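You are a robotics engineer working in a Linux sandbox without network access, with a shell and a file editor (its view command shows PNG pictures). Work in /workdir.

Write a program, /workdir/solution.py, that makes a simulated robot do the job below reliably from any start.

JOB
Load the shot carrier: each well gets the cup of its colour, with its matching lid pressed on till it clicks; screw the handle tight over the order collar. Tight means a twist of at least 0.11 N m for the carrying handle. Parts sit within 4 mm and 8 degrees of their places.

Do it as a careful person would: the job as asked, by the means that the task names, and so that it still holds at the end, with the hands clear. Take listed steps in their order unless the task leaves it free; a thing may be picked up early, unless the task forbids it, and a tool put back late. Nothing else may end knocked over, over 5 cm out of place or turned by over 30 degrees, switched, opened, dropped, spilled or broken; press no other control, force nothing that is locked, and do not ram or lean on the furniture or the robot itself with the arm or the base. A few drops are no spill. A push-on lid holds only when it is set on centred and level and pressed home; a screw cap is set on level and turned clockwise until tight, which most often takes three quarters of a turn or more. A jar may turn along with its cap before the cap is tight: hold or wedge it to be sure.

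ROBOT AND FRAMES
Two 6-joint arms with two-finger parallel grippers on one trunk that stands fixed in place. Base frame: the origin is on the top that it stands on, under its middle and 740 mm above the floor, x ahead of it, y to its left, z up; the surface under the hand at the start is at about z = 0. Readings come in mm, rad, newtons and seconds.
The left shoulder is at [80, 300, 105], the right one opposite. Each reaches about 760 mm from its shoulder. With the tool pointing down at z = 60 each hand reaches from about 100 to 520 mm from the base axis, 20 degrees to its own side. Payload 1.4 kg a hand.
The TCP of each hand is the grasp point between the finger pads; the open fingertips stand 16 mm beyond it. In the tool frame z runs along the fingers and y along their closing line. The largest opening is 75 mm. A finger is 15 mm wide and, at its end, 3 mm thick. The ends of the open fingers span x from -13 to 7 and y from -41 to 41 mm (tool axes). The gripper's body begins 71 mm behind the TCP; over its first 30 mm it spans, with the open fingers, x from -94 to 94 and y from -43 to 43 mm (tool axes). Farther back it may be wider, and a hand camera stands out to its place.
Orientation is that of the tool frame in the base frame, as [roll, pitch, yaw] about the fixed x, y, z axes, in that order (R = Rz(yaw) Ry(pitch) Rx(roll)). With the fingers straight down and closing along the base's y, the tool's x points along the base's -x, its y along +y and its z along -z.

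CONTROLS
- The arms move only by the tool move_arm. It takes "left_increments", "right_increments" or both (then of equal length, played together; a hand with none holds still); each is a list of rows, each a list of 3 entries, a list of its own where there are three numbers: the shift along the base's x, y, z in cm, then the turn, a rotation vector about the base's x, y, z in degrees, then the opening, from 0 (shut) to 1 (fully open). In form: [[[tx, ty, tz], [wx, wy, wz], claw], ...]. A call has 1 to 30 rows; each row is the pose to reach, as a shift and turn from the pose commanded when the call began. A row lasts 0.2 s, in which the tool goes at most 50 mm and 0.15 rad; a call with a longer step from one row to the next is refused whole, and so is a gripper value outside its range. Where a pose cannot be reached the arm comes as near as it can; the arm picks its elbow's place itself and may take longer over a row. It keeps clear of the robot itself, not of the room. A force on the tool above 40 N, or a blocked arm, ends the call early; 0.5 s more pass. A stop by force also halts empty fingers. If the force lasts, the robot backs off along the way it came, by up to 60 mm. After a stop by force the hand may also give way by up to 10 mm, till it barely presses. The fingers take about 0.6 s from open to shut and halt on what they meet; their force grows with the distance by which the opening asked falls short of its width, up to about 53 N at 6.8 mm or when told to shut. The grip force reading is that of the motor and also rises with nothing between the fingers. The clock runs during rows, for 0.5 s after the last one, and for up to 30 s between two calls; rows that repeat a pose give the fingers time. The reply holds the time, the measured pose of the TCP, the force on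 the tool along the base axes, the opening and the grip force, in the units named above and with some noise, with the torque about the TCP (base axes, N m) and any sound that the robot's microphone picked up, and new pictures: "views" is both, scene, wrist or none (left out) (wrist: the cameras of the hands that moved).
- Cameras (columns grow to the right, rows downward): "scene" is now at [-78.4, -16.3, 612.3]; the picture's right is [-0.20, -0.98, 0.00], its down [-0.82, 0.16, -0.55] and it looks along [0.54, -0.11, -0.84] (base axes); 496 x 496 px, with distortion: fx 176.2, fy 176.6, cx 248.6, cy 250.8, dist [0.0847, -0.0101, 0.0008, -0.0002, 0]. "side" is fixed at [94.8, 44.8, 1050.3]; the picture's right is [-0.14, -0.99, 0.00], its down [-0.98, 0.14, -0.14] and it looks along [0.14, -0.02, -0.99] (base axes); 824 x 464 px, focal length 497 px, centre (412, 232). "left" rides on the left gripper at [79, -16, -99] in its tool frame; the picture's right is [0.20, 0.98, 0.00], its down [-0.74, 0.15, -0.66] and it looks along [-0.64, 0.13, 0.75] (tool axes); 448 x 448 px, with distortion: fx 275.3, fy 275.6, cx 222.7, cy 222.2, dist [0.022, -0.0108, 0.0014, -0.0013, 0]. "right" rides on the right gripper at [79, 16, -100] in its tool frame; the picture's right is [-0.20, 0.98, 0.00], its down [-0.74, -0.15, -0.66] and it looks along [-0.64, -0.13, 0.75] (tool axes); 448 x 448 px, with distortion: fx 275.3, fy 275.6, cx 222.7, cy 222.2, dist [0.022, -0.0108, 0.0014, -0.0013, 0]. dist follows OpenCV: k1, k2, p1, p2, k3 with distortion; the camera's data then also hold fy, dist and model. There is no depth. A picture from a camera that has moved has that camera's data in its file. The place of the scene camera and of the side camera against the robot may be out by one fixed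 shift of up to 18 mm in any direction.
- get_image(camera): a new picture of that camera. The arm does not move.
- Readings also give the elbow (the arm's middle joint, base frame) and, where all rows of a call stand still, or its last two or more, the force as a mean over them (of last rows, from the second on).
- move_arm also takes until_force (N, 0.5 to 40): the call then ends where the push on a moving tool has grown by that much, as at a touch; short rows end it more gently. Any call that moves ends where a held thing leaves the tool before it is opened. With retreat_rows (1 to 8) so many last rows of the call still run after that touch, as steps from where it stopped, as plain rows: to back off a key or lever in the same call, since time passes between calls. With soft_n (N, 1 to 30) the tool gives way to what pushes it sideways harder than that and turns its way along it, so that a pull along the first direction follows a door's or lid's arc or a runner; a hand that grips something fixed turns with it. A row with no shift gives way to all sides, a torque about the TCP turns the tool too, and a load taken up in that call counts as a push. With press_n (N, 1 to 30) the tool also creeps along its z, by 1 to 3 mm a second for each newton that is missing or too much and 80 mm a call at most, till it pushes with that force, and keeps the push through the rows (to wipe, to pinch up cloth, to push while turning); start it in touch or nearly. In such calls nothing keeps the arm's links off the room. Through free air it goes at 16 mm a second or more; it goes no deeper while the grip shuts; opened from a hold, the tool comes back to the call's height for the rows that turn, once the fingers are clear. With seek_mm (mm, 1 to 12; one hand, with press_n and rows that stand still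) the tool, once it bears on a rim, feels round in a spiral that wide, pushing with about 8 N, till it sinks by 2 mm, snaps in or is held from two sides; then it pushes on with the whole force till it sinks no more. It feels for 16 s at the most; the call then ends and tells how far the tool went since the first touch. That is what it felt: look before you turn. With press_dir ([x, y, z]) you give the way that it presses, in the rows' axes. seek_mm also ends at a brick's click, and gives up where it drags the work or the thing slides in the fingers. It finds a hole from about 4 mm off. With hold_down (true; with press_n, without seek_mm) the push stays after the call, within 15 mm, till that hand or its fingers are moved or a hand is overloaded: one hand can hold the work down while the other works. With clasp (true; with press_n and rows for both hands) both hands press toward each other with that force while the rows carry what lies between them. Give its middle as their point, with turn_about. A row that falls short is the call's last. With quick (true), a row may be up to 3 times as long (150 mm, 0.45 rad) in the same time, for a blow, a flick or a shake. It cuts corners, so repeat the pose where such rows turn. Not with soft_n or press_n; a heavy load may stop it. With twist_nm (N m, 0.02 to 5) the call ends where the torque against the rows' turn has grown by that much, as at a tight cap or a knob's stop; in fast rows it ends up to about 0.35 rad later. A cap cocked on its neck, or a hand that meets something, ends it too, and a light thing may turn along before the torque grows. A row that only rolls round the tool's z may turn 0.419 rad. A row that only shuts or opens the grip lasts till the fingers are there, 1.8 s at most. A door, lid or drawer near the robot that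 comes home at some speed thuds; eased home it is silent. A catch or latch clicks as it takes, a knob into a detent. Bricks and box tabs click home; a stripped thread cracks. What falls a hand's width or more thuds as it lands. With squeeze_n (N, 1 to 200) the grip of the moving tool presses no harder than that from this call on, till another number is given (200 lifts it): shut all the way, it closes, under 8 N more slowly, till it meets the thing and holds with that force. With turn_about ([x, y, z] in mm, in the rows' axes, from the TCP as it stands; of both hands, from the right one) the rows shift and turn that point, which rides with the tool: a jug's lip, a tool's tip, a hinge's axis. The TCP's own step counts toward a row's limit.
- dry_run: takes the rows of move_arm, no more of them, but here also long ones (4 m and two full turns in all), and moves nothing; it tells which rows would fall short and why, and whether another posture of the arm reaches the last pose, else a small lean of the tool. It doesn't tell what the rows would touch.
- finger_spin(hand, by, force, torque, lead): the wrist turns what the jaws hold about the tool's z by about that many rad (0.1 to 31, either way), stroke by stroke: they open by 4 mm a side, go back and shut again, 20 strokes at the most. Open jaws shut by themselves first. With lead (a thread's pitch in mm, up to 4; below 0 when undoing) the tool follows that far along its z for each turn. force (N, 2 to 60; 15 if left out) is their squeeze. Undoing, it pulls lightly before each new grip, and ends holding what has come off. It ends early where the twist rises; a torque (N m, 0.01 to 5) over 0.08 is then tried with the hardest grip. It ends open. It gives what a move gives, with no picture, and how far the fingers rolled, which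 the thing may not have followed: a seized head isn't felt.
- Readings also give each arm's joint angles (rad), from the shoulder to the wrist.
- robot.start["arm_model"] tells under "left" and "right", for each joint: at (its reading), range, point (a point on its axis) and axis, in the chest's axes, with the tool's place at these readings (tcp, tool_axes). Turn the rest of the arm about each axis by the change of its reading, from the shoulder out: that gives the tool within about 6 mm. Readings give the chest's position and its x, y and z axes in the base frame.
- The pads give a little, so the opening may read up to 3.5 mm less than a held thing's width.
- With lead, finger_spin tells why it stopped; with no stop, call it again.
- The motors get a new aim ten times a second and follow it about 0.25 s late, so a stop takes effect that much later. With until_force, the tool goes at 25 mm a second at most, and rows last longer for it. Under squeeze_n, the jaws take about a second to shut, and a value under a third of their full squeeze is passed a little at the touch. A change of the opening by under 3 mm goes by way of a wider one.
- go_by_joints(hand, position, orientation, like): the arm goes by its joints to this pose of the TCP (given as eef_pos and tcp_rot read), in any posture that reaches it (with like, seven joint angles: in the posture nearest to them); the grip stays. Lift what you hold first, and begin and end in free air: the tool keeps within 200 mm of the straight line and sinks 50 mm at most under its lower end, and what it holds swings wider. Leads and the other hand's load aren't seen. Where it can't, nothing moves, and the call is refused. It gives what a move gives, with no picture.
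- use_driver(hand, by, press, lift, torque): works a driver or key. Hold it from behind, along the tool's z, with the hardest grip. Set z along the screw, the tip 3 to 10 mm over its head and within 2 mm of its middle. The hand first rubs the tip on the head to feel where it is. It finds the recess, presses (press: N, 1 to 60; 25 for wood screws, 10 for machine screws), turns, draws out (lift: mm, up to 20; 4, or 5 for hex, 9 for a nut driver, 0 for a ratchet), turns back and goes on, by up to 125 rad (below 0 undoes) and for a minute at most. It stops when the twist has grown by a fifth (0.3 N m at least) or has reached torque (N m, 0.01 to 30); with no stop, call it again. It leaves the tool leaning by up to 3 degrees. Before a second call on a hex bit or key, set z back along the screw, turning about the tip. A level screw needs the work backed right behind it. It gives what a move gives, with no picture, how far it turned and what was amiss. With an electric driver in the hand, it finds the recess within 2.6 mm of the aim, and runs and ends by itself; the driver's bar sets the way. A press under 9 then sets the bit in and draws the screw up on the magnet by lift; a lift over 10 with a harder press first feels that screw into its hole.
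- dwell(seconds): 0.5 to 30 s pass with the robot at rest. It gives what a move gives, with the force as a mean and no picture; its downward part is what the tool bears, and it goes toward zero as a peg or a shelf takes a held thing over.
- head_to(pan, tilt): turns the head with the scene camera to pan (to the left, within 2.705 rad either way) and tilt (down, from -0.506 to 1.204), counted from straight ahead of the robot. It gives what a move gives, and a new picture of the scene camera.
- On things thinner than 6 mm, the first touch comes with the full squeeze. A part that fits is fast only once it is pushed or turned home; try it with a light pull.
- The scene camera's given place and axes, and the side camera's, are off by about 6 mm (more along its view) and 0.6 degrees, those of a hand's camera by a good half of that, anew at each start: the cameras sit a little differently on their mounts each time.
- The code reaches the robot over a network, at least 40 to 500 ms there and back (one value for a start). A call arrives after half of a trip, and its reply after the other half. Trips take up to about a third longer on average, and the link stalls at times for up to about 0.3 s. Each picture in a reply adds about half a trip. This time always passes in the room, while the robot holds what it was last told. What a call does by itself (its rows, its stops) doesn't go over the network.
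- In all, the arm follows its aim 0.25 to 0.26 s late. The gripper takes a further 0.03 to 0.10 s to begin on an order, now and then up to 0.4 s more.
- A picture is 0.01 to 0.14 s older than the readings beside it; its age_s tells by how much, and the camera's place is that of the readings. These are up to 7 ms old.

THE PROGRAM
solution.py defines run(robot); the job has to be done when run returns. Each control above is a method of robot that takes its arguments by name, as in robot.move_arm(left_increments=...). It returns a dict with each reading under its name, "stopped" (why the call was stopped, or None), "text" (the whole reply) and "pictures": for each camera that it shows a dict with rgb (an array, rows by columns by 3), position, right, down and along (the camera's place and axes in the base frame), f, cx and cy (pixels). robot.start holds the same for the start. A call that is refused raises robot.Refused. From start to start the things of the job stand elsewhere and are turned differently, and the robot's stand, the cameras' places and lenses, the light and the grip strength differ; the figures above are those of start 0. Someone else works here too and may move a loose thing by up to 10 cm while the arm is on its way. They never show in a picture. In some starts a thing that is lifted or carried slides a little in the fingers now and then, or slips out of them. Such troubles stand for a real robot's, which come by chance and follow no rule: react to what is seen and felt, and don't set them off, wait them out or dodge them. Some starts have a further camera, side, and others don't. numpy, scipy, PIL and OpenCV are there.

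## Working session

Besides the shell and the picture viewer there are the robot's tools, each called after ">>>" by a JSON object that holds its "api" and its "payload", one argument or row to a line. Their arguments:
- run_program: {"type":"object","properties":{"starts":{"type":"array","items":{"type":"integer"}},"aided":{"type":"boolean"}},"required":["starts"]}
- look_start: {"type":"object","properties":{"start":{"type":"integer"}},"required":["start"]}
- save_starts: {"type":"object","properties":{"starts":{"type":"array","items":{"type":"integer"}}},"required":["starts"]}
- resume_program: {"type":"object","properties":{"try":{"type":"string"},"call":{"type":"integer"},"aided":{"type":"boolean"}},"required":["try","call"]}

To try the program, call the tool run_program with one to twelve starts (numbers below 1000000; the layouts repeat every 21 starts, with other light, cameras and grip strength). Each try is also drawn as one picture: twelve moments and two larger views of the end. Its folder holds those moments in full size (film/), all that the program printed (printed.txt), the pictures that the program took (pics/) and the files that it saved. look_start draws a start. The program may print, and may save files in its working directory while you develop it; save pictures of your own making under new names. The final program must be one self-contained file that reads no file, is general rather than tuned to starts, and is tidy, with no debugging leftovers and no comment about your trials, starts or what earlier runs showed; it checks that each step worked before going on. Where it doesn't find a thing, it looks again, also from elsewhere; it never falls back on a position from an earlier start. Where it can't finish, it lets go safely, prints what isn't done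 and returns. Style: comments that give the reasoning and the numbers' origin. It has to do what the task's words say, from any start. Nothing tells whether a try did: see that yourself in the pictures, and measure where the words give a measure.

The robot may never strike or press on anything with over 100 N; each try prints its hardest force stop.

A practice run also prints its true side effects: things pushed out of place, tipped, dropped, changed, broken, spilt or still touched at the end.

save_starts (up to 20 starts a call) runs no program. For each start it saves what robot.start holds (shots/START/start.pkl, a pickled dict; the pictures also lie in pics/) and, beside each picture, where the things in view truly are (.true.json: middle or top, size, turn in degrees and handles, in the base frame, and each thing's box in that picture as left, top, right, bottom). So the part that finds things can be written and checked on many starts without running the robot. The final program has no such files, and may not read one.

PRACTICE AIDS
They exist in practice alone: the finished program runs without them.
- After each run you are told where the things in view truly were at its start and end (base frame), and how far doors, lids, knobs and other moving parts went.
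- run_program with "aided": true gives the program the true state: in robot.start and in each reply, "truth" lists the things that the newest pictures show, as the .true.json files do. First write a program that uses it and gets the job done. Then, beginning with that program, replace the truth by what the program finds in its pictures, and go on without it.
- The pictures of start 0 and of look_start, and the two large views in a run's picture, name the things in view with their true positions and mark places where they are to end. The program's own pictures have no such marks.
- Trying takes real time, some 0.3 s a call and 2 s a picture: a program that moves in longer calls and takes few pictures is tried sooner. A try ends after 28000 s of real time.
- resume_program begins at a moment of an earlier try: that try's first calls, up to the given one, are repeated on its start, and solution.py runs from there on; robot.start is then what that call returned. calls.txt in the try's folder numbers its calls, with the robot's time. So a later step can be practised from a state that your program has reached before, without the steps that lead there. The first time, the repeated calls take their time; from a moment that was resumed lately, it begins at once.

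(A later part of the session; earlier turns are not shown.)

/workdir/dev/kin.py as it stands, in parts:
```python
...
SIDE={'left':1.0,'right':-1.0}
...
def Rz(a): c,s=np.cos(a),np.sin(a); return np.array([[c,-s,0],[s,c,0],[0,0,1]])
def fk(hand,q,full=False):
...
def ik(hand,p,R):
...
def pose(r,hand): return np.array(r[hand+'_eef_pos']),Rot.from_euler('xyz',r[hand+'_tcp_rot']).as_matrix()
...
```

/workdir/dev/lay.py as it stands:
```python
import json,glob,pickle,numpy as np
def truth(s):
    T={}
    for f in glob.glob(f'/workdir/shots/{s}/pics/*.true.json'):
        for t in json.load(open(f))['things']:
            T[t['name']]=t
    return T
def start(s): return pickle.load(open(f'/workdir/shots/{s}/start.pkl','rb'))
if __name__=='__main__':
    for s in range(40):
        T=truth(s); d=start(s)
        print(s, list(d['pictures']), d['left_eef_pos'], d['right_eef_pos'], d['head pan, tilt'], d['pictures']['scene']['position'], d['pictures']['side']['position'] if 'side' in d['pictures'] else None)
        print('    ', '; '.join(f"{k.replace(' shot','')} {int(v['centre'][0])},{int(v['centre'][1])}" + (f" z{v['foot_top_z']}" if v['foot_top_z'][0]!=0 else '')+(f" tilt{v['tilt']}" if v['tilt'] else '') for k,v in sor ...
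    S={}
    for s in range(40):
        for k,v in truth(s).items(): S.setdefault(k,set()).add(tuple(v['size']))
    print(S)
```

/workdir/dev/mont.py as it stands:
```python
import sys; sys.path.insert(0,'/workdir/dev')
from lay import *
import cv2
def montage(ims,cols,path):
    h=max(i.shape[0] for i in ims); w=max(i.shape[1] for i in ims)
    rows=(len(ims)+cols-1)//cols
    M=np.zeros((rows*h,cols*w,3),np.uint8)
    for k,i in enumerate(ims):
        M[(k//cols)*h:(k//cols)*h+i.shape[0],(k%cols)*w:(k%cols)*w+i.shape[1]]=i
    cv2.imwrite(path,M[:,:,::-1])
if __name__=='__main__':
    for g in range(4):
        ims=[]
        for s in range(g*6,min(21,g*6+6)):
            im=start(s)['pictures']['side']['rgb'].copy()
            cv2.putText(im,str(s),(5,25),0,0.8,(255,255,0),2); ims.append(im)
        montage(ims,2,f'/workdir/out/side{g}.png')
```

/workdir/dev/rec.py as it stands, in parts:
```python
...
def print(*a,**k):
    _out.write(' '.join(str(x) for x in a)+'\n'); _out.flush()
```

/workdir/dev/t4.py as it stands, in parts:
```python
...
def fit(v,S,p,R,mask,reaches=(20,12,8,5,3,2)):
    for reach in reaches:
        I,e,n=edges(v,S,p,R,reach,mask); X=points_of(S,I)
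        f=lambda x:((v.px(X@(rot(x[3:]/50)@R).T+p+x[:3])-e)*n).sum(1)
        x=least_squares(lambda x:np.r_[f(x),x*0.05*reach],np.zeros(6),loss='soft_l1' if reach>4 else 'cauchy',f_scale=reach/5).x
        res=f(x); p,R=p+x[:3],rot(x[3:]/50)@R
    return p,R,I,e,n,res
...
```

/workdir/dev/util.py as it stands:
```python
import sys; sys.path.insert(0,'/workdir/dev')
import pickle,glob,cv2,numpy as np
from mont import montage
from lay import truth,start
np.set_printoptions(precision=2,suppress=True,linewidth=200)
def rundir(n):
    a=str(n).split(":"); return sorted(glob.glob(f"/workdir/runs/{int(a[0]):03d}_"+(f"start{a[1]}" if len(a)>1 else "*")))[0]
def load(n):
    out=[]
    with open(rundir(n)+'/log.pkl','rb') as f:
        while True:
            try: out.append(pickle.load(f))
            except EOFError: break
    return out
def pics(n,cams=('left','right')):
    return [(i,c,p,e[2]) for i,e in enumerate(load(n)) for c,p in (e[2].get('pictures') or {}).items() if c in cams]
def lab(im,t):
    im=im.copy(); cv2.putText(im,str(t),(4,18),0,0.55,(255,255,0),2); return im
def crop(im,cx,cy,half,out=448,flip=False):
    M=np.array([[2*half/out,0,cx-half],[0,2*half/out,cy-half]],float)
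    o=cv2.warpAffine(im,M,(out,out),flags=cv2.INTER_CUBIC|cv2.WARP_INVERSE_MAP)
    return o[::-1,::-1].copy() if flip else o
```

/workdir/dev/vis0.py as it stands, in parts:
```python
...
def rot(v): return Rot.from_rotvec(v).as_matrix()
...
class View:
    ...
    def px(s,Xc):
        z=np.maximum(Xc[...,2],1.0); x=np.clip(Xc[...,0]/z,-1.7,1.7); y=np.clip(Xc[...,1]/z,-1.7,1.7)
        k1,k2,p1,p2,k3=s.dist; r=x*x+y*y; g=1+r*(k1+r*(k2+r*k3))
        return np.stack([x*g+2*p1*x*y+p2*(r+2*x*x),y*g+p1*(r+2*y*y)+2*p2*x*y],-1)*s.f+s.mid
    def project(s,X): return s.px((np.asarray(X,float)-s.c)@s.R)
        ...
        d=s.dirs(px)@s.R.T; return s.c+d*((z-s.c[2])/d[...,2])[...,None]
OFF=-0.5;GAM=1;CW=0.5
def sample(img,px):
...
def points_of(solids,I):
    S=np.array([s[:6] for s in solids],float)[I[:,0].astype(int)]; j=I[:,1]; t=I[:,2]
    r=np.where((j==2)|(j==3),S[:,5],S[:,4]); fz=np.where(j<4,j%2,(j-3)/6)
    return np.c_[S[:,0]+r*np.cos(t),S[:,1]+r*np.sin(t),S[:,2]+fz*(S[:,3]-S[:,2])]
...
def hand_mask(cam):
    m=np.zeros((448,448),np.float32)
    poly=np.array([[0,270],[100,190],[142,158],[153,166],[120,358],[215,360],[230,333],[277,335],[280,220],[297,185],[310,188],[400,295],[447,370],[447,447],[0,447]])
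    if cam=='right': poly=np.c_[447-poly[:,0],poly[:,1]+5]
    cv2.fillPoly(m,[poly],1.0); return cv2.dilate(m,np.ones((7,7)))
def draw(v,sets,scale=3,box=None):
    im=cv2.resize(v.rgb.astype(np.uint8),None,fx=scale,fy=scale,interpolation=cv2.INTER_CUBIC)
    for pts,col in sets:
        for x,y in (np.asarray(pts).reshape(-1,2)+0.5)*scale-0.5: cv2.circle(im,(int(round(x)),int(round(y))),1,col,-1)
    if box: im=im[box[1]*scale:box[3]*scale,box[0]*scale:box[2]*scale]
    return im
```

```bash
cd /workdir/dev; sed -i 's/OFF=-0.5;GAM=1;CW=0.5/OFF=-0.5;GAM=2.0;CW=1.5/' vis0.py; cat > t8.py <<'E'
from t4 import *
from scipy.sparse import lil_matrix
data=pickle.load(open('../out/cal.pkl','rb'))
logs={s:load(f'5:{s}') for s in (3,6,20,24)}
def car(g):
    hd,ch,Rd,ro,ri,ht,ri2,cr=g[:8]
    S=[(0,0,0,hd-ch,Rd,0,'dark'),(0,0,hd-ch,hd,Rd-cr,0,'dark'),(0,0,hd,49,4.5,0,'steel')]
    for m,a in (('yellow',90),('red',210),('green',330)):
        x,y=50*np.cos(np.radians(a)),50*np.sin(np.radians(a))
        S+=[(x,y,hd,ht-2,ro,ri,m),(x,y,ht-2,ht,ro,ri2,m)]
    return S
g=np.array([15.7,2,79,26.3,21.6,31.3,22.2,2,0,0,0.])
for it in range(2):
    A=np.zeros((11,11)); b=np.zeros(11); med=[]
    for (s,h),D in data.items():
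        A1=np.zeros((11,11)); b1=np.zeros(11)
        for d in D:
            v=View(logs[s][d['i']][2]['pictures'][h]); p,R,I,e,n,res=fit(v,car(g),d['p'],d['R'],hand_mask(h),(2,)); v.rgb=None
            d.update(p=p,R=R,I=I,e=e,n=n,res=res,X=points_of(car(g),I)); med.append(np.median(np.abs(res)))
            def f(x):
                gg=g+x[:11]; u=v.px(points_of(car(gg),I)@(rot(x[14:])@R).T+p+x[11:14]); u=(u-v.mid)*(1+x[8]/100)+v.mid+x[9:11]
                return ((u-e)*n).sum(1)
            r0=f(np.zeros(17)); J=np.array([(f(1e-5*np.eye(17)[k])-r0)/1e-5 for k in range(17)]).T; w=1/(1+(r0/0.4)**2)
            H=J.T@(J*w[:,None]); gr=J.T@(w*r0); K=H[:11,11:]@np.linalg.inv(H[11:,11:]); A1+=H[:11,:11]-K@H[11:,:11]; b1+=gr[:11]-K@gr[11:]
        A+=A1; b+=b1
        if it: print(s,h,g-np.linalg.solve(A1+np.eye(11),b1))
    x=np.linalg.solve(A+np.eye(11),b); print(g-x,np.mean(med)); g[:8]-=np.linalg.solve(A[:8,:8]+np.eye(8),b[:8]); print(g)
pickle.dump(data,open('../out/cal2.pkl','wb'))
E
python3 t8.py; cat > t9.py <<'E'
from t4 import *
import kin
data=pickle.load(open('../out/cal2.pkl','rb'))
def grav(h,q):
    def U(q):
        p,R,sh,el,w4,w5=fk(h,q,True)
        return 9.81e-3*(1.2*(sh[2]+el[2])/2+0.9*(el[2]+w4[2])/2+0.45*(w4[2]+w5[2])/2+0.35*w5[2]+0.8*(w5+R@[10,0,80])[2])
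    return np.array([-(U(q+1e-4*np.eye(6)[k])-U(q))/1e-4 for k in range(6)])
G=dict(off=[3]*6,cam=[3]*3+[.5]*3,car=[.3]*3,flex=[1]*6,play=[1]*6,dir=[1]*6,base=[1,1,3,3,3],gain=[2]*6,link=[3,3,3])
for key,D in list(data.items()):
    s,h=key; T=truth(s)['shot carrier']; c=np.r_[T['centre'][:2],0]; yaw=np.radians(T['yaw'])
    D=[d for d in D if np.median(np.abs(d['res']))<0.4 and len(d['res'])>200]
    for d in D:
        d['q']=ik(h,*d['tp']); d['g']=grav(h,d['q']); tp,tR=d['tp']; d['mount']=(tR.T@(d['v'].c-tp),tR.T@d['v'].R); d['dir']=np.tanh((d['q']-ik(h,*d['prev']))/0.02)
    qm=np.mean([d['q'] for d in D],0)
    def resid(x,raw=False):
        out=[]; kin.L_UP,kin.L_FORE,kin.L_W=np.array([264,252.2,74])+x['link']; B=rot(np.r_[x['base'][:2],0]/57.3); C=rot(x['cam'][3:]/57.3)
        for d in D:
            p,R=fk(h,d['q']+(x['off']+x['flex']*d['g']+x['play']*np.tanh(d['g']/0.05)+x['dir']*d['dir']+x['gain']*(d['q']-qm))/57.3)
            b=np.array([60,300*SIDE[h],0]); p,R=b+B@(p-b)+x['base'][2:],B@R
            cp=p+R@(d['mount'][0]+x['cam'][:3]); cR=R@C@d['mount'][1]; M=cR.T@Rz(yaw+x['car'][2]/57.3)@d['R'].T
            r=np.r_[cR.T@(c+np.r_[x['car'][:2],0]-cp)-d['p'],M[2,1],M[0,2],M[1,0]]
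            out.append(r*[1,1,1,57.3,57.3,57.3] if raw else np.r_[r[:2]/0.4,r[2]/0.5,r[3:]*57.3/0.2])
        kin.L_UP,kin.L_FORE,kin.L_W=264,252.2,74
        return np.array(out)
    for ex in (['dir'],['dir','gain'],['dir','base'],['dir','link'],['dir','flex','play'],['dir','flex','play','base','link']):
        use=['off','cam','car']+ex
        def un(y):
            o={k:np.zeros(len(v)) for k,v in G.items()}; i=0
            for k in use: o[k]=y[i:i+len(G[k])]*G[k]; i+=len(G[k])
            return o
        r=least_squares(lambda y:np.r_[resid(un(y)).ravel(),y],np.zeros(sum(len(G[k]) for k in use)),loss='soft_l1',f_scale=2,max_nfev=10); x=un(r.x)
        print(key,ex,'%.0f'%r.cost,np.sqrt((resid(x,1)**2).mean(0)))
    print('    ',' '.join(f"{k}{x[k]}" for k in use if k not in('car','dir')))
E
python3 t9.py
```

```text
[15.94  1.92 78.92 26.27 21.72 31.96 22.7   1.93 -0.05  0.05 -1.07] 0.23674187593804785
[15.91  1.9  78.9  26.27 21.72 31.89 22.7   1.91  0.    0.    0.  ]
3 left [15.91  1.95 78.89 26.27 21.78 32.04 22.88  1.99 -0.06  0.14 -1.09]
3 right [16.13  1.94 78.91 26.23 21.85 32.4  22.95  1.98  0.22  0.16 -0.59]
6 left [16.06  1.83 78.82 26.25 21.8  32.08 22.91  1.79  0.   -0.16 -0.74]
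6 right [16.43  1.88 78.85 26.28 21.78 32.39 22.88  1.93  0.05  0.18 -0.67]
20 left [15.77  2.05 78.86 26.26 21.74 31.88 22.92  2.11  0.21 -0.07 -0.46]
20 right [16.25  2.04 78.95 26.35 21.72 32.25 22.76  2.02 -0.18 -0.06 -0.69]
24 left [15.85  1.98 78.9  26.29 21.74 31.93 22.84  2.03 -0.13  0.22 -1.07]
24 right [16.16  1.81 78.86 26.21 21.84 32.43 22.99  1.84  0.26  0.29 -0.49]
[16.1   1.93 78.88 26.27 21.78 32.21 22.89  1.95 -0.02  0.03 -1.06] 0.19547662368203778
[16.06  1.9  78.86 26.26 21.78 32.15 22.9   1.93  0.    0.    0.  ]
(3, 'left') ['dir'] 143 [0.61 0.84 0.37 0.27 0.23 0.19]
(3, 'left') ['dir', 'gain'] 139 [0.57 0.84 0.39 0.26 0.22 0.2 ]
(3, 'left') ['dir', 'base'] 97 [0.56 0.55 0.36 0.2  0.23 0.15]
(3, 'left') ['dir', 'link'] 141 [0.61 0.82 0.37 0.27 0.23 0.19]
(3, 'left') ['dir', 'flex', 'play'] 118 [0.53 0.6  0.34 0.3  0.19 0.2 ]
(3, 'left') ['dir', 'flex', 'play', 'base', 'link'] 33 [0.39 0.2  0.25 0.1  0.09 0.09]
     off[-1.26 -0.1   1.76  0.45 -2.26 -0.6 ] cam[-1.31  1.66  1.7   0.26  0.48 -0.05] flex[-0.    0.07 -0.13  0.54  0.57 -0.  ] play[ 0.   -0.01  0.19  0.06  0.03 -0.01] base[-0.09 -1.01  3.91  0.75 -0.46] link[-0.41  1.24  0.32]
(3, 'right') ['dir'] 128 [0.56 0.83 0.45 0.24 0.17 0.18]
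(3, 'right') ['dir', 'gain'] 98 [0.47 0.67 0.37 0.21 0.13 0.18]
(3, 'right') ['dir', 'base'] 89 [0.58 0.64 0.43 0.2  0.14 0.13]
(3, 'right') ['dir', 'link'] 110 [0.5  0.71 0.36 0.24 0.16 0.17]
(3, 'right') ['dir', 'flex', 'play'] 85 [0.47 0.59 0.33 0.19 0.15 0.16]
(3, 'right') ['dir', 'flex', 'play', 'base', 'link'] 40 [0.4  0.27 0.34 0.09 0.09 0.08]
     off[ 0.91 -0.35  1.28 -1.14  1.71  4.65] cam[-0.23 -0.16 -0.49  0.09 -0.2   0.13] flex[ 0.    0.07 -0.08  0.36  0.43 -0.02] play[ 0.    0.28  0.14  0.12  0.1  -0.14] base[ 0.06 -0.83  2.19 -2.36  2.03] link[-0.57  0.43 -0.52]
(6, 'left') ['dir'] 445 [1.49 1.63 0.83 0.56 0.31 0.33]
(6, 'left') ['dir', 'gain'] 576 [1.77 0.96 1.15 0.67 0.7  0.69]
(6, 'left') ['dir', 'base'] 153 [0.98 0.71 0.68 0.21 0.15 0.13]
(6, 'left') ['dir', 'link'] 374 [1.44 1.23 0.83 0.55 0.29 0.27]
(6, 'left') ['dir', 'flex', 'play'] 806 [2.65 1.31 1.71 0.83 0.69 0.73]
(6, 'left') ['dir', 'flex', 'play', 'base', 'link'] 537 [2.3  1.09 1.53 0.49 0.41 0.48]
     off[ 0.57 -0.88 -0.13 -2.13 -1.8   1.73] cam[-0.5  -1.07 -0.1   0.03 -0.16  0.02] flex[-0.    0.12  0.03  0.11  0.1   0.  ] play[-0.    0.07 -0.01 -0.05  0.33  0.08] base[ 0.11 -0.55 -1.17  0.28 -0.51] link[-0.28 -0.44  0.22]
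(6, 'right') ['dir'] 177 [0.96 0.83 0.58 0.25 0.16 0.2 ]
(6, 'right') ['dir', 'gain'] 162 [0.92 0.77 0.53 0.27 0.15 0.19]
(6, 'right') ['dir', 'base'] 134 [0.89 0.74 0.51 0.18 0.17 0.16]
(6, 'right') ['dir', 'link'] 173 [1.   0.81 0.54 0.25 0.17 0.19]
(6, 'right') ['dir', 'flex', 'play'] 166 [1.04 0.81 0.58 0.24 0.16 0.17]
(6, 'right') ['dir', 'flex', 'play', 'base', 'link'] 105 [0.86 0.6  0.4  0.12 0.13 0.14]
     off[ 0.36 -0.85  1.18  0.43  1.61  2.29] cam[-1.69  0.51 -1.29 -0.38  0.53  0.02] flex[-0.    0.07 -0.04  0.53  0.52 -0.  ] play[ 0.    0.07  0.13  0.1   0.1  -0.  ] base[ 0.07 -0.72  6.78  1.27  0.72] link[-0.83 -0.04  0.44]
(20, 'left') ['dir'] 210 [0.8  0.69 0.59 0.21 0.2  0.17]
(20, 'left') ['dir', 'gain'] 174 [0.8  0.59 0.65 0.24 0.23 0.18]
(20, 'left') ['dir', 'base'] 107 [0.76 0.51 0.56 0.12 0.17 0.13]
(20, 'left') ['dir', 'link'] 182 [0.84 0.82 0.6  0.2  0.2  0.16]
(20, 'left') ['dir', 'flex', 'play'] 410 [1.4  1.18 0.97 0.51 0.51 0.33]
(20, 'left') ['dir', 'flex', 'play', 'base', 'link'] 354 [1.33 1.12 0.81 0.42 0.47 0.3 ]
     off[-0.44  1.36  0.05  1.26  2.71  0.94] cam[-0.69 -0.41  0.47  0.07  0.05  0.  ] flex[-0.   -0.09  0.03 -0.01 -0.1   0.  ] play[-0.    0.15  0.01  0.14 -0.27  0.02] base[ 0.3   0.12  0.95 -0.69  0.27] link[0.16 0.63 0.02]
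(20, 'right') ['dir'] 370 [1.57 1.56 0.5  0.25 0.39 0.31]
(20, 'right') ['dir', 'gain'] 483 [1.59 0.81 0.91 0.69 0.74 0.48]
(20, 'right') ['dir', 'base'] 164 [1.12 0.64 0.61 0.2  0.26 0.23]
(20, 'right') ['dir', 'link'] 259 [1.42 0.91 0.45 0.27 0.35 0.27]
(20, 'right') ['dir', 'flex', 'play'] 269 [1.42 0.86 0.41 0.28 0.32 0.38]
(20, 'right') ['dir', 'flex', 'play', 'base', 'link'] 179 [1.37 0.63 0.56 0.14 0.25 0.26]
     off[ 0.86 -0.12  0.62 -3.11  0.28  0.06] cam[ 2.52 -1.36 -0.42  0.34 -0.02  0.1 ] flex[ 0.    0.11 -0.04  0.13  0.1   0.01] play[-0.   -0.02  0.07 -0.28  0.08  0.27] base[ 0.14 -1.13 -4.75  0.06 -1.41] link[-0.69 -1.33  1.05]
(24, 'left') ['dir'] 152 [0.71 0.88 0.48 0.27 0.2  0.19]
(24, 'left') ['dir', 'gain'] 151 [0.69 0.91 0.46 0.26 0.21 0.2 ]
(24, 'left') ['dir', 'base'] 84 [0.54 0.62 0.47 0.12 0.16 0.12]
(24, 'left') ['dir', 'link'] 152 [0.71 0.88 0.47 0.27 0.2  0.18]
(24, 'left') ['dir', 'flex', 'play'] 147 [0.67 0.87 0.44 0.28 0.2  0.19]
(24, 'left') ['dir', 'flex', 'play', 'base', 'link'] 71 [0.51 0.62 0.4  0.12 0.12 0.1 ]
     off[-1.16  0.05  0.68  0.99 -2.23 -0.53] cam[-2.41  0.16  0.34 -0.12 -0.05 -0.01] flex[-0.    0.06 -0.02  0.42  0.56  0.  ] play[ 0.    0.01  0.08  0.01  0.08 -0.03] base[-0.2  -0.95  6.59 -0.39 -3.09] link[0.32 0.33 1.53]
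(24, 'right') ['dir'] 159 [0.67 0.95 0.53 0.25 0.21 0.18]
(24, 'right') ['dir', 'gain'] 133 [0.68 0.74 0.49 0.24 0.17 0.18]
(24, 'right') ['dir', 'base'] 149 [0.77 0.81 0.57 0.24 0.22 0.17]
(24, 'right') ['dir', 'link'] 162 [0.76 0.91 0.56 0.26 0.22 0.16]
(24, 'right') ['dir', 'flex', 'play'] 126 [0.66 0.71 0.49 0.23 0.21 0.17]
(24, 'right') ['dir', 'flex', 'play', 'base', 'link'] 67 [0.56 0.35 0.47 0.16 0.13 0.1 ]
     off[ 0.72 -0.21  0.38 -0.74  1.72  4.26] cam[-3.46 -1.14  0.74 -0.22 -0.28  0.16] flex[-0.    0.05  0.01  0.21 -0.04 -0.01] play[-0.    0.22  0.04  0.06  0.12 -0.14] base[-0.04 -0.65  1.47 -2.06  0.33] link[-0.77 -0.18 -0.16]
```

```bash
cd /workdir/dev; python3 - <<'E'
s=open('t9.py').read()
s=s.replace("link=[3,3,3])","link=[3,3,3],cart=[2,2,2],shift=[4,4,4])").replace("base=[1,1,3,3,3]","base=[1,1]")
s=s.replace("b+B@(p-b)+x['base'][2:],B@R","b+B@(p-b)+x['shift'],CC@B@R").replace("C=rot(x['cam'][3:]/57.3)","C=rot(x['cam'][3:]/57.3); CC=rot(x['cart']/57.3)")
s=s.replace("for ex in (['dir'],['dir','gain'],['dir','base'],['dir','link'],['dir','flex','play'],['dir','flex','play','base','link']):","for ex in ([],['cart'],['shift'],['base','shift'],['gain'],['cart','shift']):").replace("['off','cam','car']+ex","['off','cam','car','dir','flex','play']+ex")
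s=s.replace("r=least_squares(lambda y:np.r_[resid(un(y)).ravel(),y],np.zeros(sum(len(G[k]) for k in use)),loss='soft_l1',f_scale=2,max_nfev=10); x=un(r.x)","""y=np.zeros(sum(len(G[k]) for k in use)); f=lambda y:np.r_[resid(un(y)).ravel(),y]
        for it in range(3):
            r0=f(y); J=np.array([(f(y+1e-4*e)-r0)/1e-4 for e in np.eye(len(y))]).T; y=y-np.linalg.lstsq(J,r0,rcond=None)[0]
        x=un(y)""").replace("r.cost","((f(y)**2).sum()/2)")
open('t9.py','w').write(s)
E
python3 t9.py
```

```text
(3, 'left') [] 141 [0.52 0.58 0.37 0.3  0.19 0.21]
(3, 'left') ['cart'] 82 [0.47 0.48 0.42 0.15 0.11 0.14]
(3, 'left') ['shift'] 138 [0.5  0.57 0.36 0.31 0.19 0.21]
(3, 'left') ['base', 'shift'] 38 [0.39 0.21 0.28 0.1  0.09 0.09]
(3, 'left') ['gain'] 140 [0.5  0.58 0.36 0.31 0.18 0.21]
(3, 'left') ['cart', 'shift'] 78 [0.47 0.46 0.41 0.15 0.11 0.14]
     off[-1.19 -0.32  0.91  0.75 -2.45 -0.64] cam[-1.34  1.24  0.65  0.16  0.46 -0.11] flex[-0.    0.06 -0.02  0.3   0.28  0.  ] play[-0.   -0.04  0.1   0.04  0.02 -0.03] cart[ 0.3  -0.77 -0.05] shift[ 3.18  0.45 -1.76]
(3, 'right') [] 100 [0.47 0.55 0.34 0.2  0.16 0.17]
(3, 'right') ['cart'] 76 [0.46 0.48 0.41 0.12 0.12 0.12]
(3, 'right') ['shift'] 94 [0.45 0.53 0.33 0.2  0.16 0.16]
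(3, 'right') ['base', 'shift'] 44 [0.41 0.27 0.32 0.1  0.09 0.08]
(3, 'right') ['gain'] 86 [0.38 0.52 0.32 0.2  0.12 0.17]
(3, 'right') ['cart', 'shift'] 71 [0.44 0.48 0.38 0.13 0.11 0.11]
     off[ 0.88 -0.5   1.67 -1.34  1.59  4.73] cam[ 0.34  0.17 -1.24  0.21 -0.28  0.14] flex[ 0.    0.05 -0.12  0.3   0.24 -0.02] play[ 0.    0.24  0.19  0.14  0.1  -0.09] cart[-0.15 -0.62  0.21] shift[ 1.18 -2.2   3.93]
(6, 'left') [] 566 [1.27 0.97 0.77 0.52 0.31 0.37]
(6, 'left') ['cart'] 357 [1.   0.8  0.84 0.27 0.23 0.3 ]
(6, 'left') ['shift'] 385 [0.9  0.91 0.7  0.51 0.28 0.32]
(6, 'left') ['base', 'shift'] 149 [0.78 0.53 0.63 0.15 0.15 0.13]
(6, 'left') ['gain'] 446 [0.97 0.88 0.86 0.5  0.36 0.32]
(6, 'left') ['cart', 'shift'] 224 [0.78 0.78 0.75 0.25 0.18 0.21]
     off[-0.82 -1.13  2.43 -5.04 -2.59  0.94] cam[-3.16  0.08 -2.4   0.35 -0.38 -0.13] flex[ 0.    0.1  -0.06  0.53 -0.39  0.01] play[-0.    0.18  0.27 -0.14  0.11 -0.03] cart[ 1.07 -1.04 -0.42] shift[-12.13   1.52   4.21]
(6, 'right') [] 225 [0.91 0.73 0.56 0.25 0.16 0.18]
(6, 'right') ['cart'] 195 [0.81 0.7  0.67 0.2  0.13 0.17]
(6, 'right') ['shift'] 178 [0.79 0.71 0.45 0.24 0.17 0.19]
(6, 'right') ['base', 'shift'] 140 [0.81 0.6  0.41 0.13 0.14 0.15]
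(6, 'right') ['gain'] 202 [0.84 0.7  0.51 0.27 0.16 0.18]
(6, 'right') ['cart', 'shift'] 152 [0.76 0.66 0.52 0.17 0.14 0.15]
     off[ 0.58 -0.94  2.49  0.04  1.51  2.3 ] cam[-1.34  0.82 -1.55 -0.35  0.48  0.01] flex[-0.    0.05 -0.2   0.51  0.87  0.  ] play[0.   0.07 0.28 0.1  0.06 0.13] cart[ 0.04 -0.7  -0.13] shift[6.85 0.83 3.36]
(20, 'left') [] 252 [0.89 0.68 0.72 0.25 0.21 0.19]
(20, 'left') ['cart'] 247 [0.89 0.67 0.75 0.22 0.2  0.18]
(20, 'left') ['shift'] 151 [0.75 0.54 0.59 0.2  0.17 0.16]
(20, 'left') ['base', 'shift'] 119 [0.72 0.43 0.57 0.12 0.15 0.13]
(20, 'left') ['gain'] 195 [0.78 0.5  0.71 0.23 0.2  0.2 ]
(20, 'left') ['cart', 'shift'] 140 [0.76 0.51 0.62 0.15 0.15 0.14]
     off[ 0.35 -0.24  0.04  2.73  2.59  1.97] cam[-1.03 -0.81  3.45 -0.09  0.13 -0.02] flex[0.   0.04 0.07 0.38 0.39 0.01] play[ 0.   -0.03  0.   -0.39  0.08  0.02] cart[ 0.4  -0.16 -0.19] shift[ 9.98 -3.03 -1.2 ]
(20, 'right') [] 404 [1.23 0.79 0.5  0.28 0.32 0.37]
(20, 'right') ['cart'] 376 [1.28 0.75 0.56 0.23 0.27 0.32]
(20, 'right') ['shift'] 284 [1.   0.75 0.62 0.24 0.3  0.3 ]
(20, 'right') ['base', 'shift'] 210 [0.96 0.54 0.66 0.16 0.25 0.22]
(20, 'right') ['gain'] 338 [1.   0.75 0.61 0.31 0.35 0.32]
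(20, 'right') ['cart', 'shift'] 260 [1.01 0.72 0.66 0.21 0.25 0.27]
     off[ 0.13  0.05  1.03 -3.06  0.1  -0.35] cam[ 2.96 -2.04  0.8   0.26 -0.06  0.12] flex[ 0.    0.03 -0.21  0.04 -0.55  0.07] play[-0.    0.04  0.11 -0.06  0.15  0.5 ] cart[-0.03 -0.76  0.33] shift[-11.97   0.98  -0.63]
(24, 'left') [] 200 [0.67 0.81 0.44 0.29 0.2  0.22]
(24, 'left') ['cart'] 169 [0.63 0.8  0.58 0.2  0.14 0.18]
(24, 'left') ['shift'] 178 [0.57 0.79 0.44 0.29 0.19 0.21]
(24, 'left') ['base', 'shift'] 92 [0.5  0.59 0.42 0.12 0.12 0.11]
(24, 'left') ['gain'] 184 [0.6  0.79 0.44 0.28 0.19 0.22]
(24, 'left') ['cart', 'shift'] 151 [0.59 0.77 0.57 0.18 0.14 0.17]
     off[-1.14 -0.09  1.14  1.21 -2.34 -0.46] cam[-2.62 -0.4  -0.63 -0.28 -0.03  0.01] flex[-0.    0.03 -0.15  0.34  0.25  0.01] play[ 0.   -0.01  0.13 -0.01  0.08 -0.01] cart[ 0.05 -0.62 -0.14] shift[ 5.64 -0.24 -4.24]
(24, 'right') [] 129 [0.55 0.56 0.48 0.24 0.18 0.17]
(24, 'right') ['cart'] 114 [0.56 0.54 0.53 0.19 0.15 0.15]
(24, 'right') ['shift'] 119 [0.48 0.54 0.48 0.25 0.18 0.16]
(24, 'right') ['base', 'shift'] 72 [0.47 0.33 0.47 0.17 0.12 0.1 ]
(24, 'right') ['gain'] 109 [0.45 0.51 0.49 0.24 0.15 0.16]
(24, 'right') ['cart', 'shift'] 105 [0.5  0.52 0.53 0.2  0.14 0.13]
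     off[ 0.87 -0.53  2.11 -1.68  1.66  4.34] cam[-3.13 -0.77  1.17 -0.11 -0.33  0.18] flex[-0.    0.05 -0.16  0.42  0.14 -0.02] play[-0.    0.22  0.23  0.08  0.08 -0.16] cart[-0.13 -0.47  0.05] shift[ 0.75 -2.7   4.95]
```

```bash
cd /workdir/dev; cat > t10.py <<'E'
from util import *
from vis0 import *
from kin import *
ims=[]
for s,h in ((3,'left'),(20,'right')):
    P=[(p,r) for i,c,p,r in pics(f'5:{s}') if c==h and r[h+'_grip_width']>74]
    med=np.percentile([p['rgb'] for p,r in P],70,axis=0)
    v=View(dict(P[0][0],rgb=med)); tp,tR=pose(P[0][1],h)
    for sg in (-1,1):
        g=np.array([[x,sg*37.5,z] for x in range(-30,11,5) for z in range(-14,17,5)]); u=v.project(tp+g@tR.T); c=v.project(tp+tR@[-3,sg*37.5,3]).astype(int)
        ims.append(draw(v,[(u,(0,255,0)),(v.project(tp+tR@[0,sg*37.5,16])+np.array([[0,0],[.3,0],[0,.3]]),(255,0,0))],5,(c[0]-40,c[1]-35,c[0]+40,c[1]+55)))
montage(ims,4,'../out/a.png')
E
python3 t10.py
```

```text
(no output)
```

View /workdir/out/a.png

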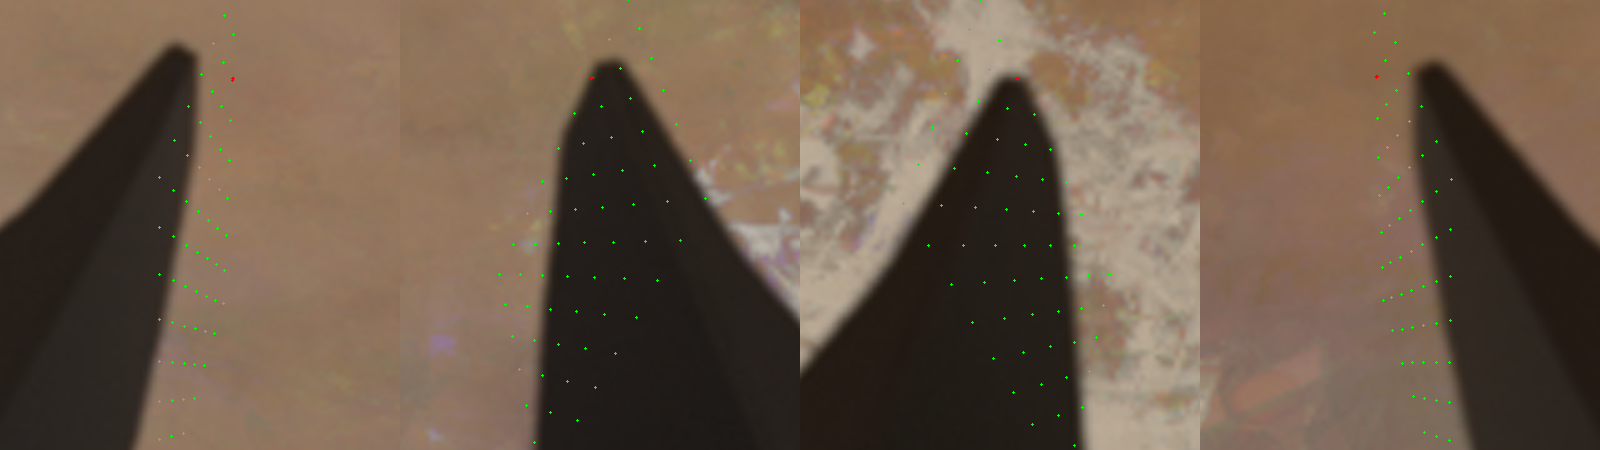

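```bash
cd /workdir/dev; cat > t11.py <<'E'
from util import *
from vis0 import *
from kin import *
from scipy.optimize import least_squares
def apex(rgb,guess):
    x0,y0=(guess-[22,22]).astype(int); g=cv2.resize(rgb[y0:y0+56,x0:x0+44,0].astype(np.float32),None,fx=4,fy=4,interpolation=cv2.INTER_CUBIC)
    lo,hi=np.percentile(g[-40:],10),np.median(g[:120]); n,L=cv2.connectedComponents((g<(lo+hi)/2).astype(np.uint8))
    k=np.bincount(L[-1][L[-1]>0]).argmax(); ys,xs=np.nonzero(L==k); top=ys<ys.min()+10
    return np.array([x0+(xs[top].mean()+.5)/4-.5,y0+(ys[top].mean()+.5)/4-.5])
for h in SIDE:
    A=[]
    for s in range(40):
        d=start(s); v=View(d['pictures'][h]); tp,tR=pose(d,h); w=d[h+'_grip_width']/2
        c=tR.T@(v.c-tp); R=tR.T@v.R
        u=np.array([apex(v.rgb,v.project(tp+tR@[2,sg*(w+2),16])) for sg in (-1,1)])
        r=least_squares(lambda x:(v.px((np.array([[x[0],x[1]+sg*(w+2),x[2]] for sg in (-1,1)])-c)@R)-u).ravel(),[2,0,16])
        A.append(np.r_[r.x,c,r.x-c,np.abs(r.fun).max(),w])
    A=np.array(A); A=A[A[:,9]<1.5]; print(h,len(A),np.median(A,0),'\n',A.std(0))
for s in (3,6,20,24):
  for h in SIDE:
    P=[(View(e[2]['pictures'][h]),e[2]) for e in load(f'5:{s}') if e[3]=='finger' and h in e[2]['pictures']]
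    U=[];W=[]
    for v,r in P:
        tp,tR=pose(r,h); w=r[h+'_grip_width']/2
        if w>12: U.append([apex(v.rgb,v.project(tp+tR@[2,sg*(w+2),16])) for sg in (-1,1)]); W.append(w)
    c=tR.T@(v.c-tp); R=tR.T@v.R
    r=least_squares(lambda x:(v.px((np.array([[[x[0],x[1]+sg*(w+x[3]),x[2]] for sg in (-1,1)] for w in W])-c)@rot([x[4]/57.3,0,x[5]/57.3])@R)-U).ravel(),[2,0,16,2,0,0],loss='cauchy')
    print(s,h,r.x,np.abs(r.fun).max(),W)
E
python3 t11.py
```

```text
Traceback (most recent call last):
  File "/workdir/dev/t11.py", line 15, in <module>
    u=np.array([apex(v.rgb,v.project(tp+tR@[2,sg*(w+2),16])) for sg in (-1,1)])
                ~~~~^^^^^^^^^^^^^^^^^^^^^^^^^^^^^^^^^^^^^^^^
  File "/workdir/dev/t11.py", line 8, in apex
    k=np.bincount(L[-1][L[-1]>0]).argmax(); ys,xs=np.nonzero(L==k); top=ys<ys.min()+10
ValueError: attempt to get argmax of an empty sequence
```

```bash
cd /workdir/dev; sed -i 's/    k=np.bincount(L\[-1\]\[L\[-1\]>0\]).argmax()/    k=np.bincount(np.r_[0,L[-1][L[-1]>0]]).argmax()/' t11.py; python3 t11.py
```

```text
left 24 [   5.94   -0.4    13.21   78.65  -16.19 -101.03  -73.17   16.5   114.28    0.19   37.5 ] 
 [2.9  2.23 2.44 0.8  0.98 0.26 2.63 1.79 2.49 0.22 0.04]
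right 32 [  4.84   0.5   14.62  79.01  16.34 -99.09 -74.26 -15.98 113.72   0.27  37.5 ] 
 [3.86 2.29 5.23 0.18 0.21 0.14 3.86 2.34 5.24 0.21 0.03]
3 left [ 4.22 -1.9  11.53  1.77 -0.05 -0.23] 0.12183086244641572 [28.0, 22.45, 14.95, 37.55]
3 right [ 5.96 -0.88 15.38  1.71  0.45  0.32] 0.7778810751612184 [28.0, 22.45, 14.95, 37.55]
6 left [ 8.45  2.53 15.37  1.58 -0.6  -0.72] 0.07923036454602084 [28.05, 22.5, 15.0, 37.5]
6 right [ 8.96 21.55  9.89 -0.73 -7.62 -4.58] 13.833395464552098 [28.05, 22.5, 15.0, 37.5]
20 left [ 6.15  0.27 10.32  1.55 -0.34 -0.02] 0.12419700212905127 [28.0, 22.5, 15.05, 37.2]
20 right [ 7.44 -8.43  4.64  0.94  4.23  2.94] 24.153289173742223 [28.0, 22.5, 15.05, 37.3]
24 left [ 8.82 -0.19 11.63  1.63 -0.34 -0.15] 0.14034496286515719 [28.05, 22.45, 15.0, 37.5]
24 right [10.06  0.52 12.42  1.57  0.38  0.35] 0.4947987160736602 [28.05, 22.45, 15.0, 37.5]
```

```bash
cd /workdir/dev; python3 -c "
from util import *
for cam in ('scene','left','right'):
    A=[]
    for s in range(40):
        im=start(s)['pictures'][cam]['rgb'].astype(float)
        t=np.median((im[240:310,170:290] if cam=='scene' else im[:150]).reshape(-1,3),0); A.append([t[1],t[0]/t[1],t[2]/t[1]])
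    A=np.array(A); print(cam,np.percentile(A,[0,10,50,90,100],axis=0).T.round(2).tolist(),A.argmin(0),A.argmax(0))
    if cam=='scene': pick=list(A.argmin(0))+list(A.argmax(0))
montage([lab(cv2.resize(start(s)['pictures']['scene']['rgb'][100:350,90:410],None,fx=1.8,fy=1.8,interpolation=cv2.INTER_CUBIC),s) for s in pick+[1,8,11]],3,'../out/a.png')"
```

```text
scene [[93.0, 117.7, 135.0, 159.1, 177.0], [1.12, 1.19, 1.24, 1.3, 1.34], [0.75, 0.76, 0.78, 0.83, 0.87]] [10 39  7] [33 25 39]
left [[101.0, 110.9, 126.0, 149.3, 160.0], [1.16, 1.2, 1.25, 1.3, 1.32], [0.75, 0.77, 0.8, 0.85, 0.87]] [27 28 11] [25 27 28]
right [[98.0, 110.8, 130.5, 144.4, 162.0], [1.15, 1.2, 1.24, 1.3, 1.34], [0.75, 0.77, 0.82, 0.88, 0.92]] [22 39 20] [19 17 28]
```

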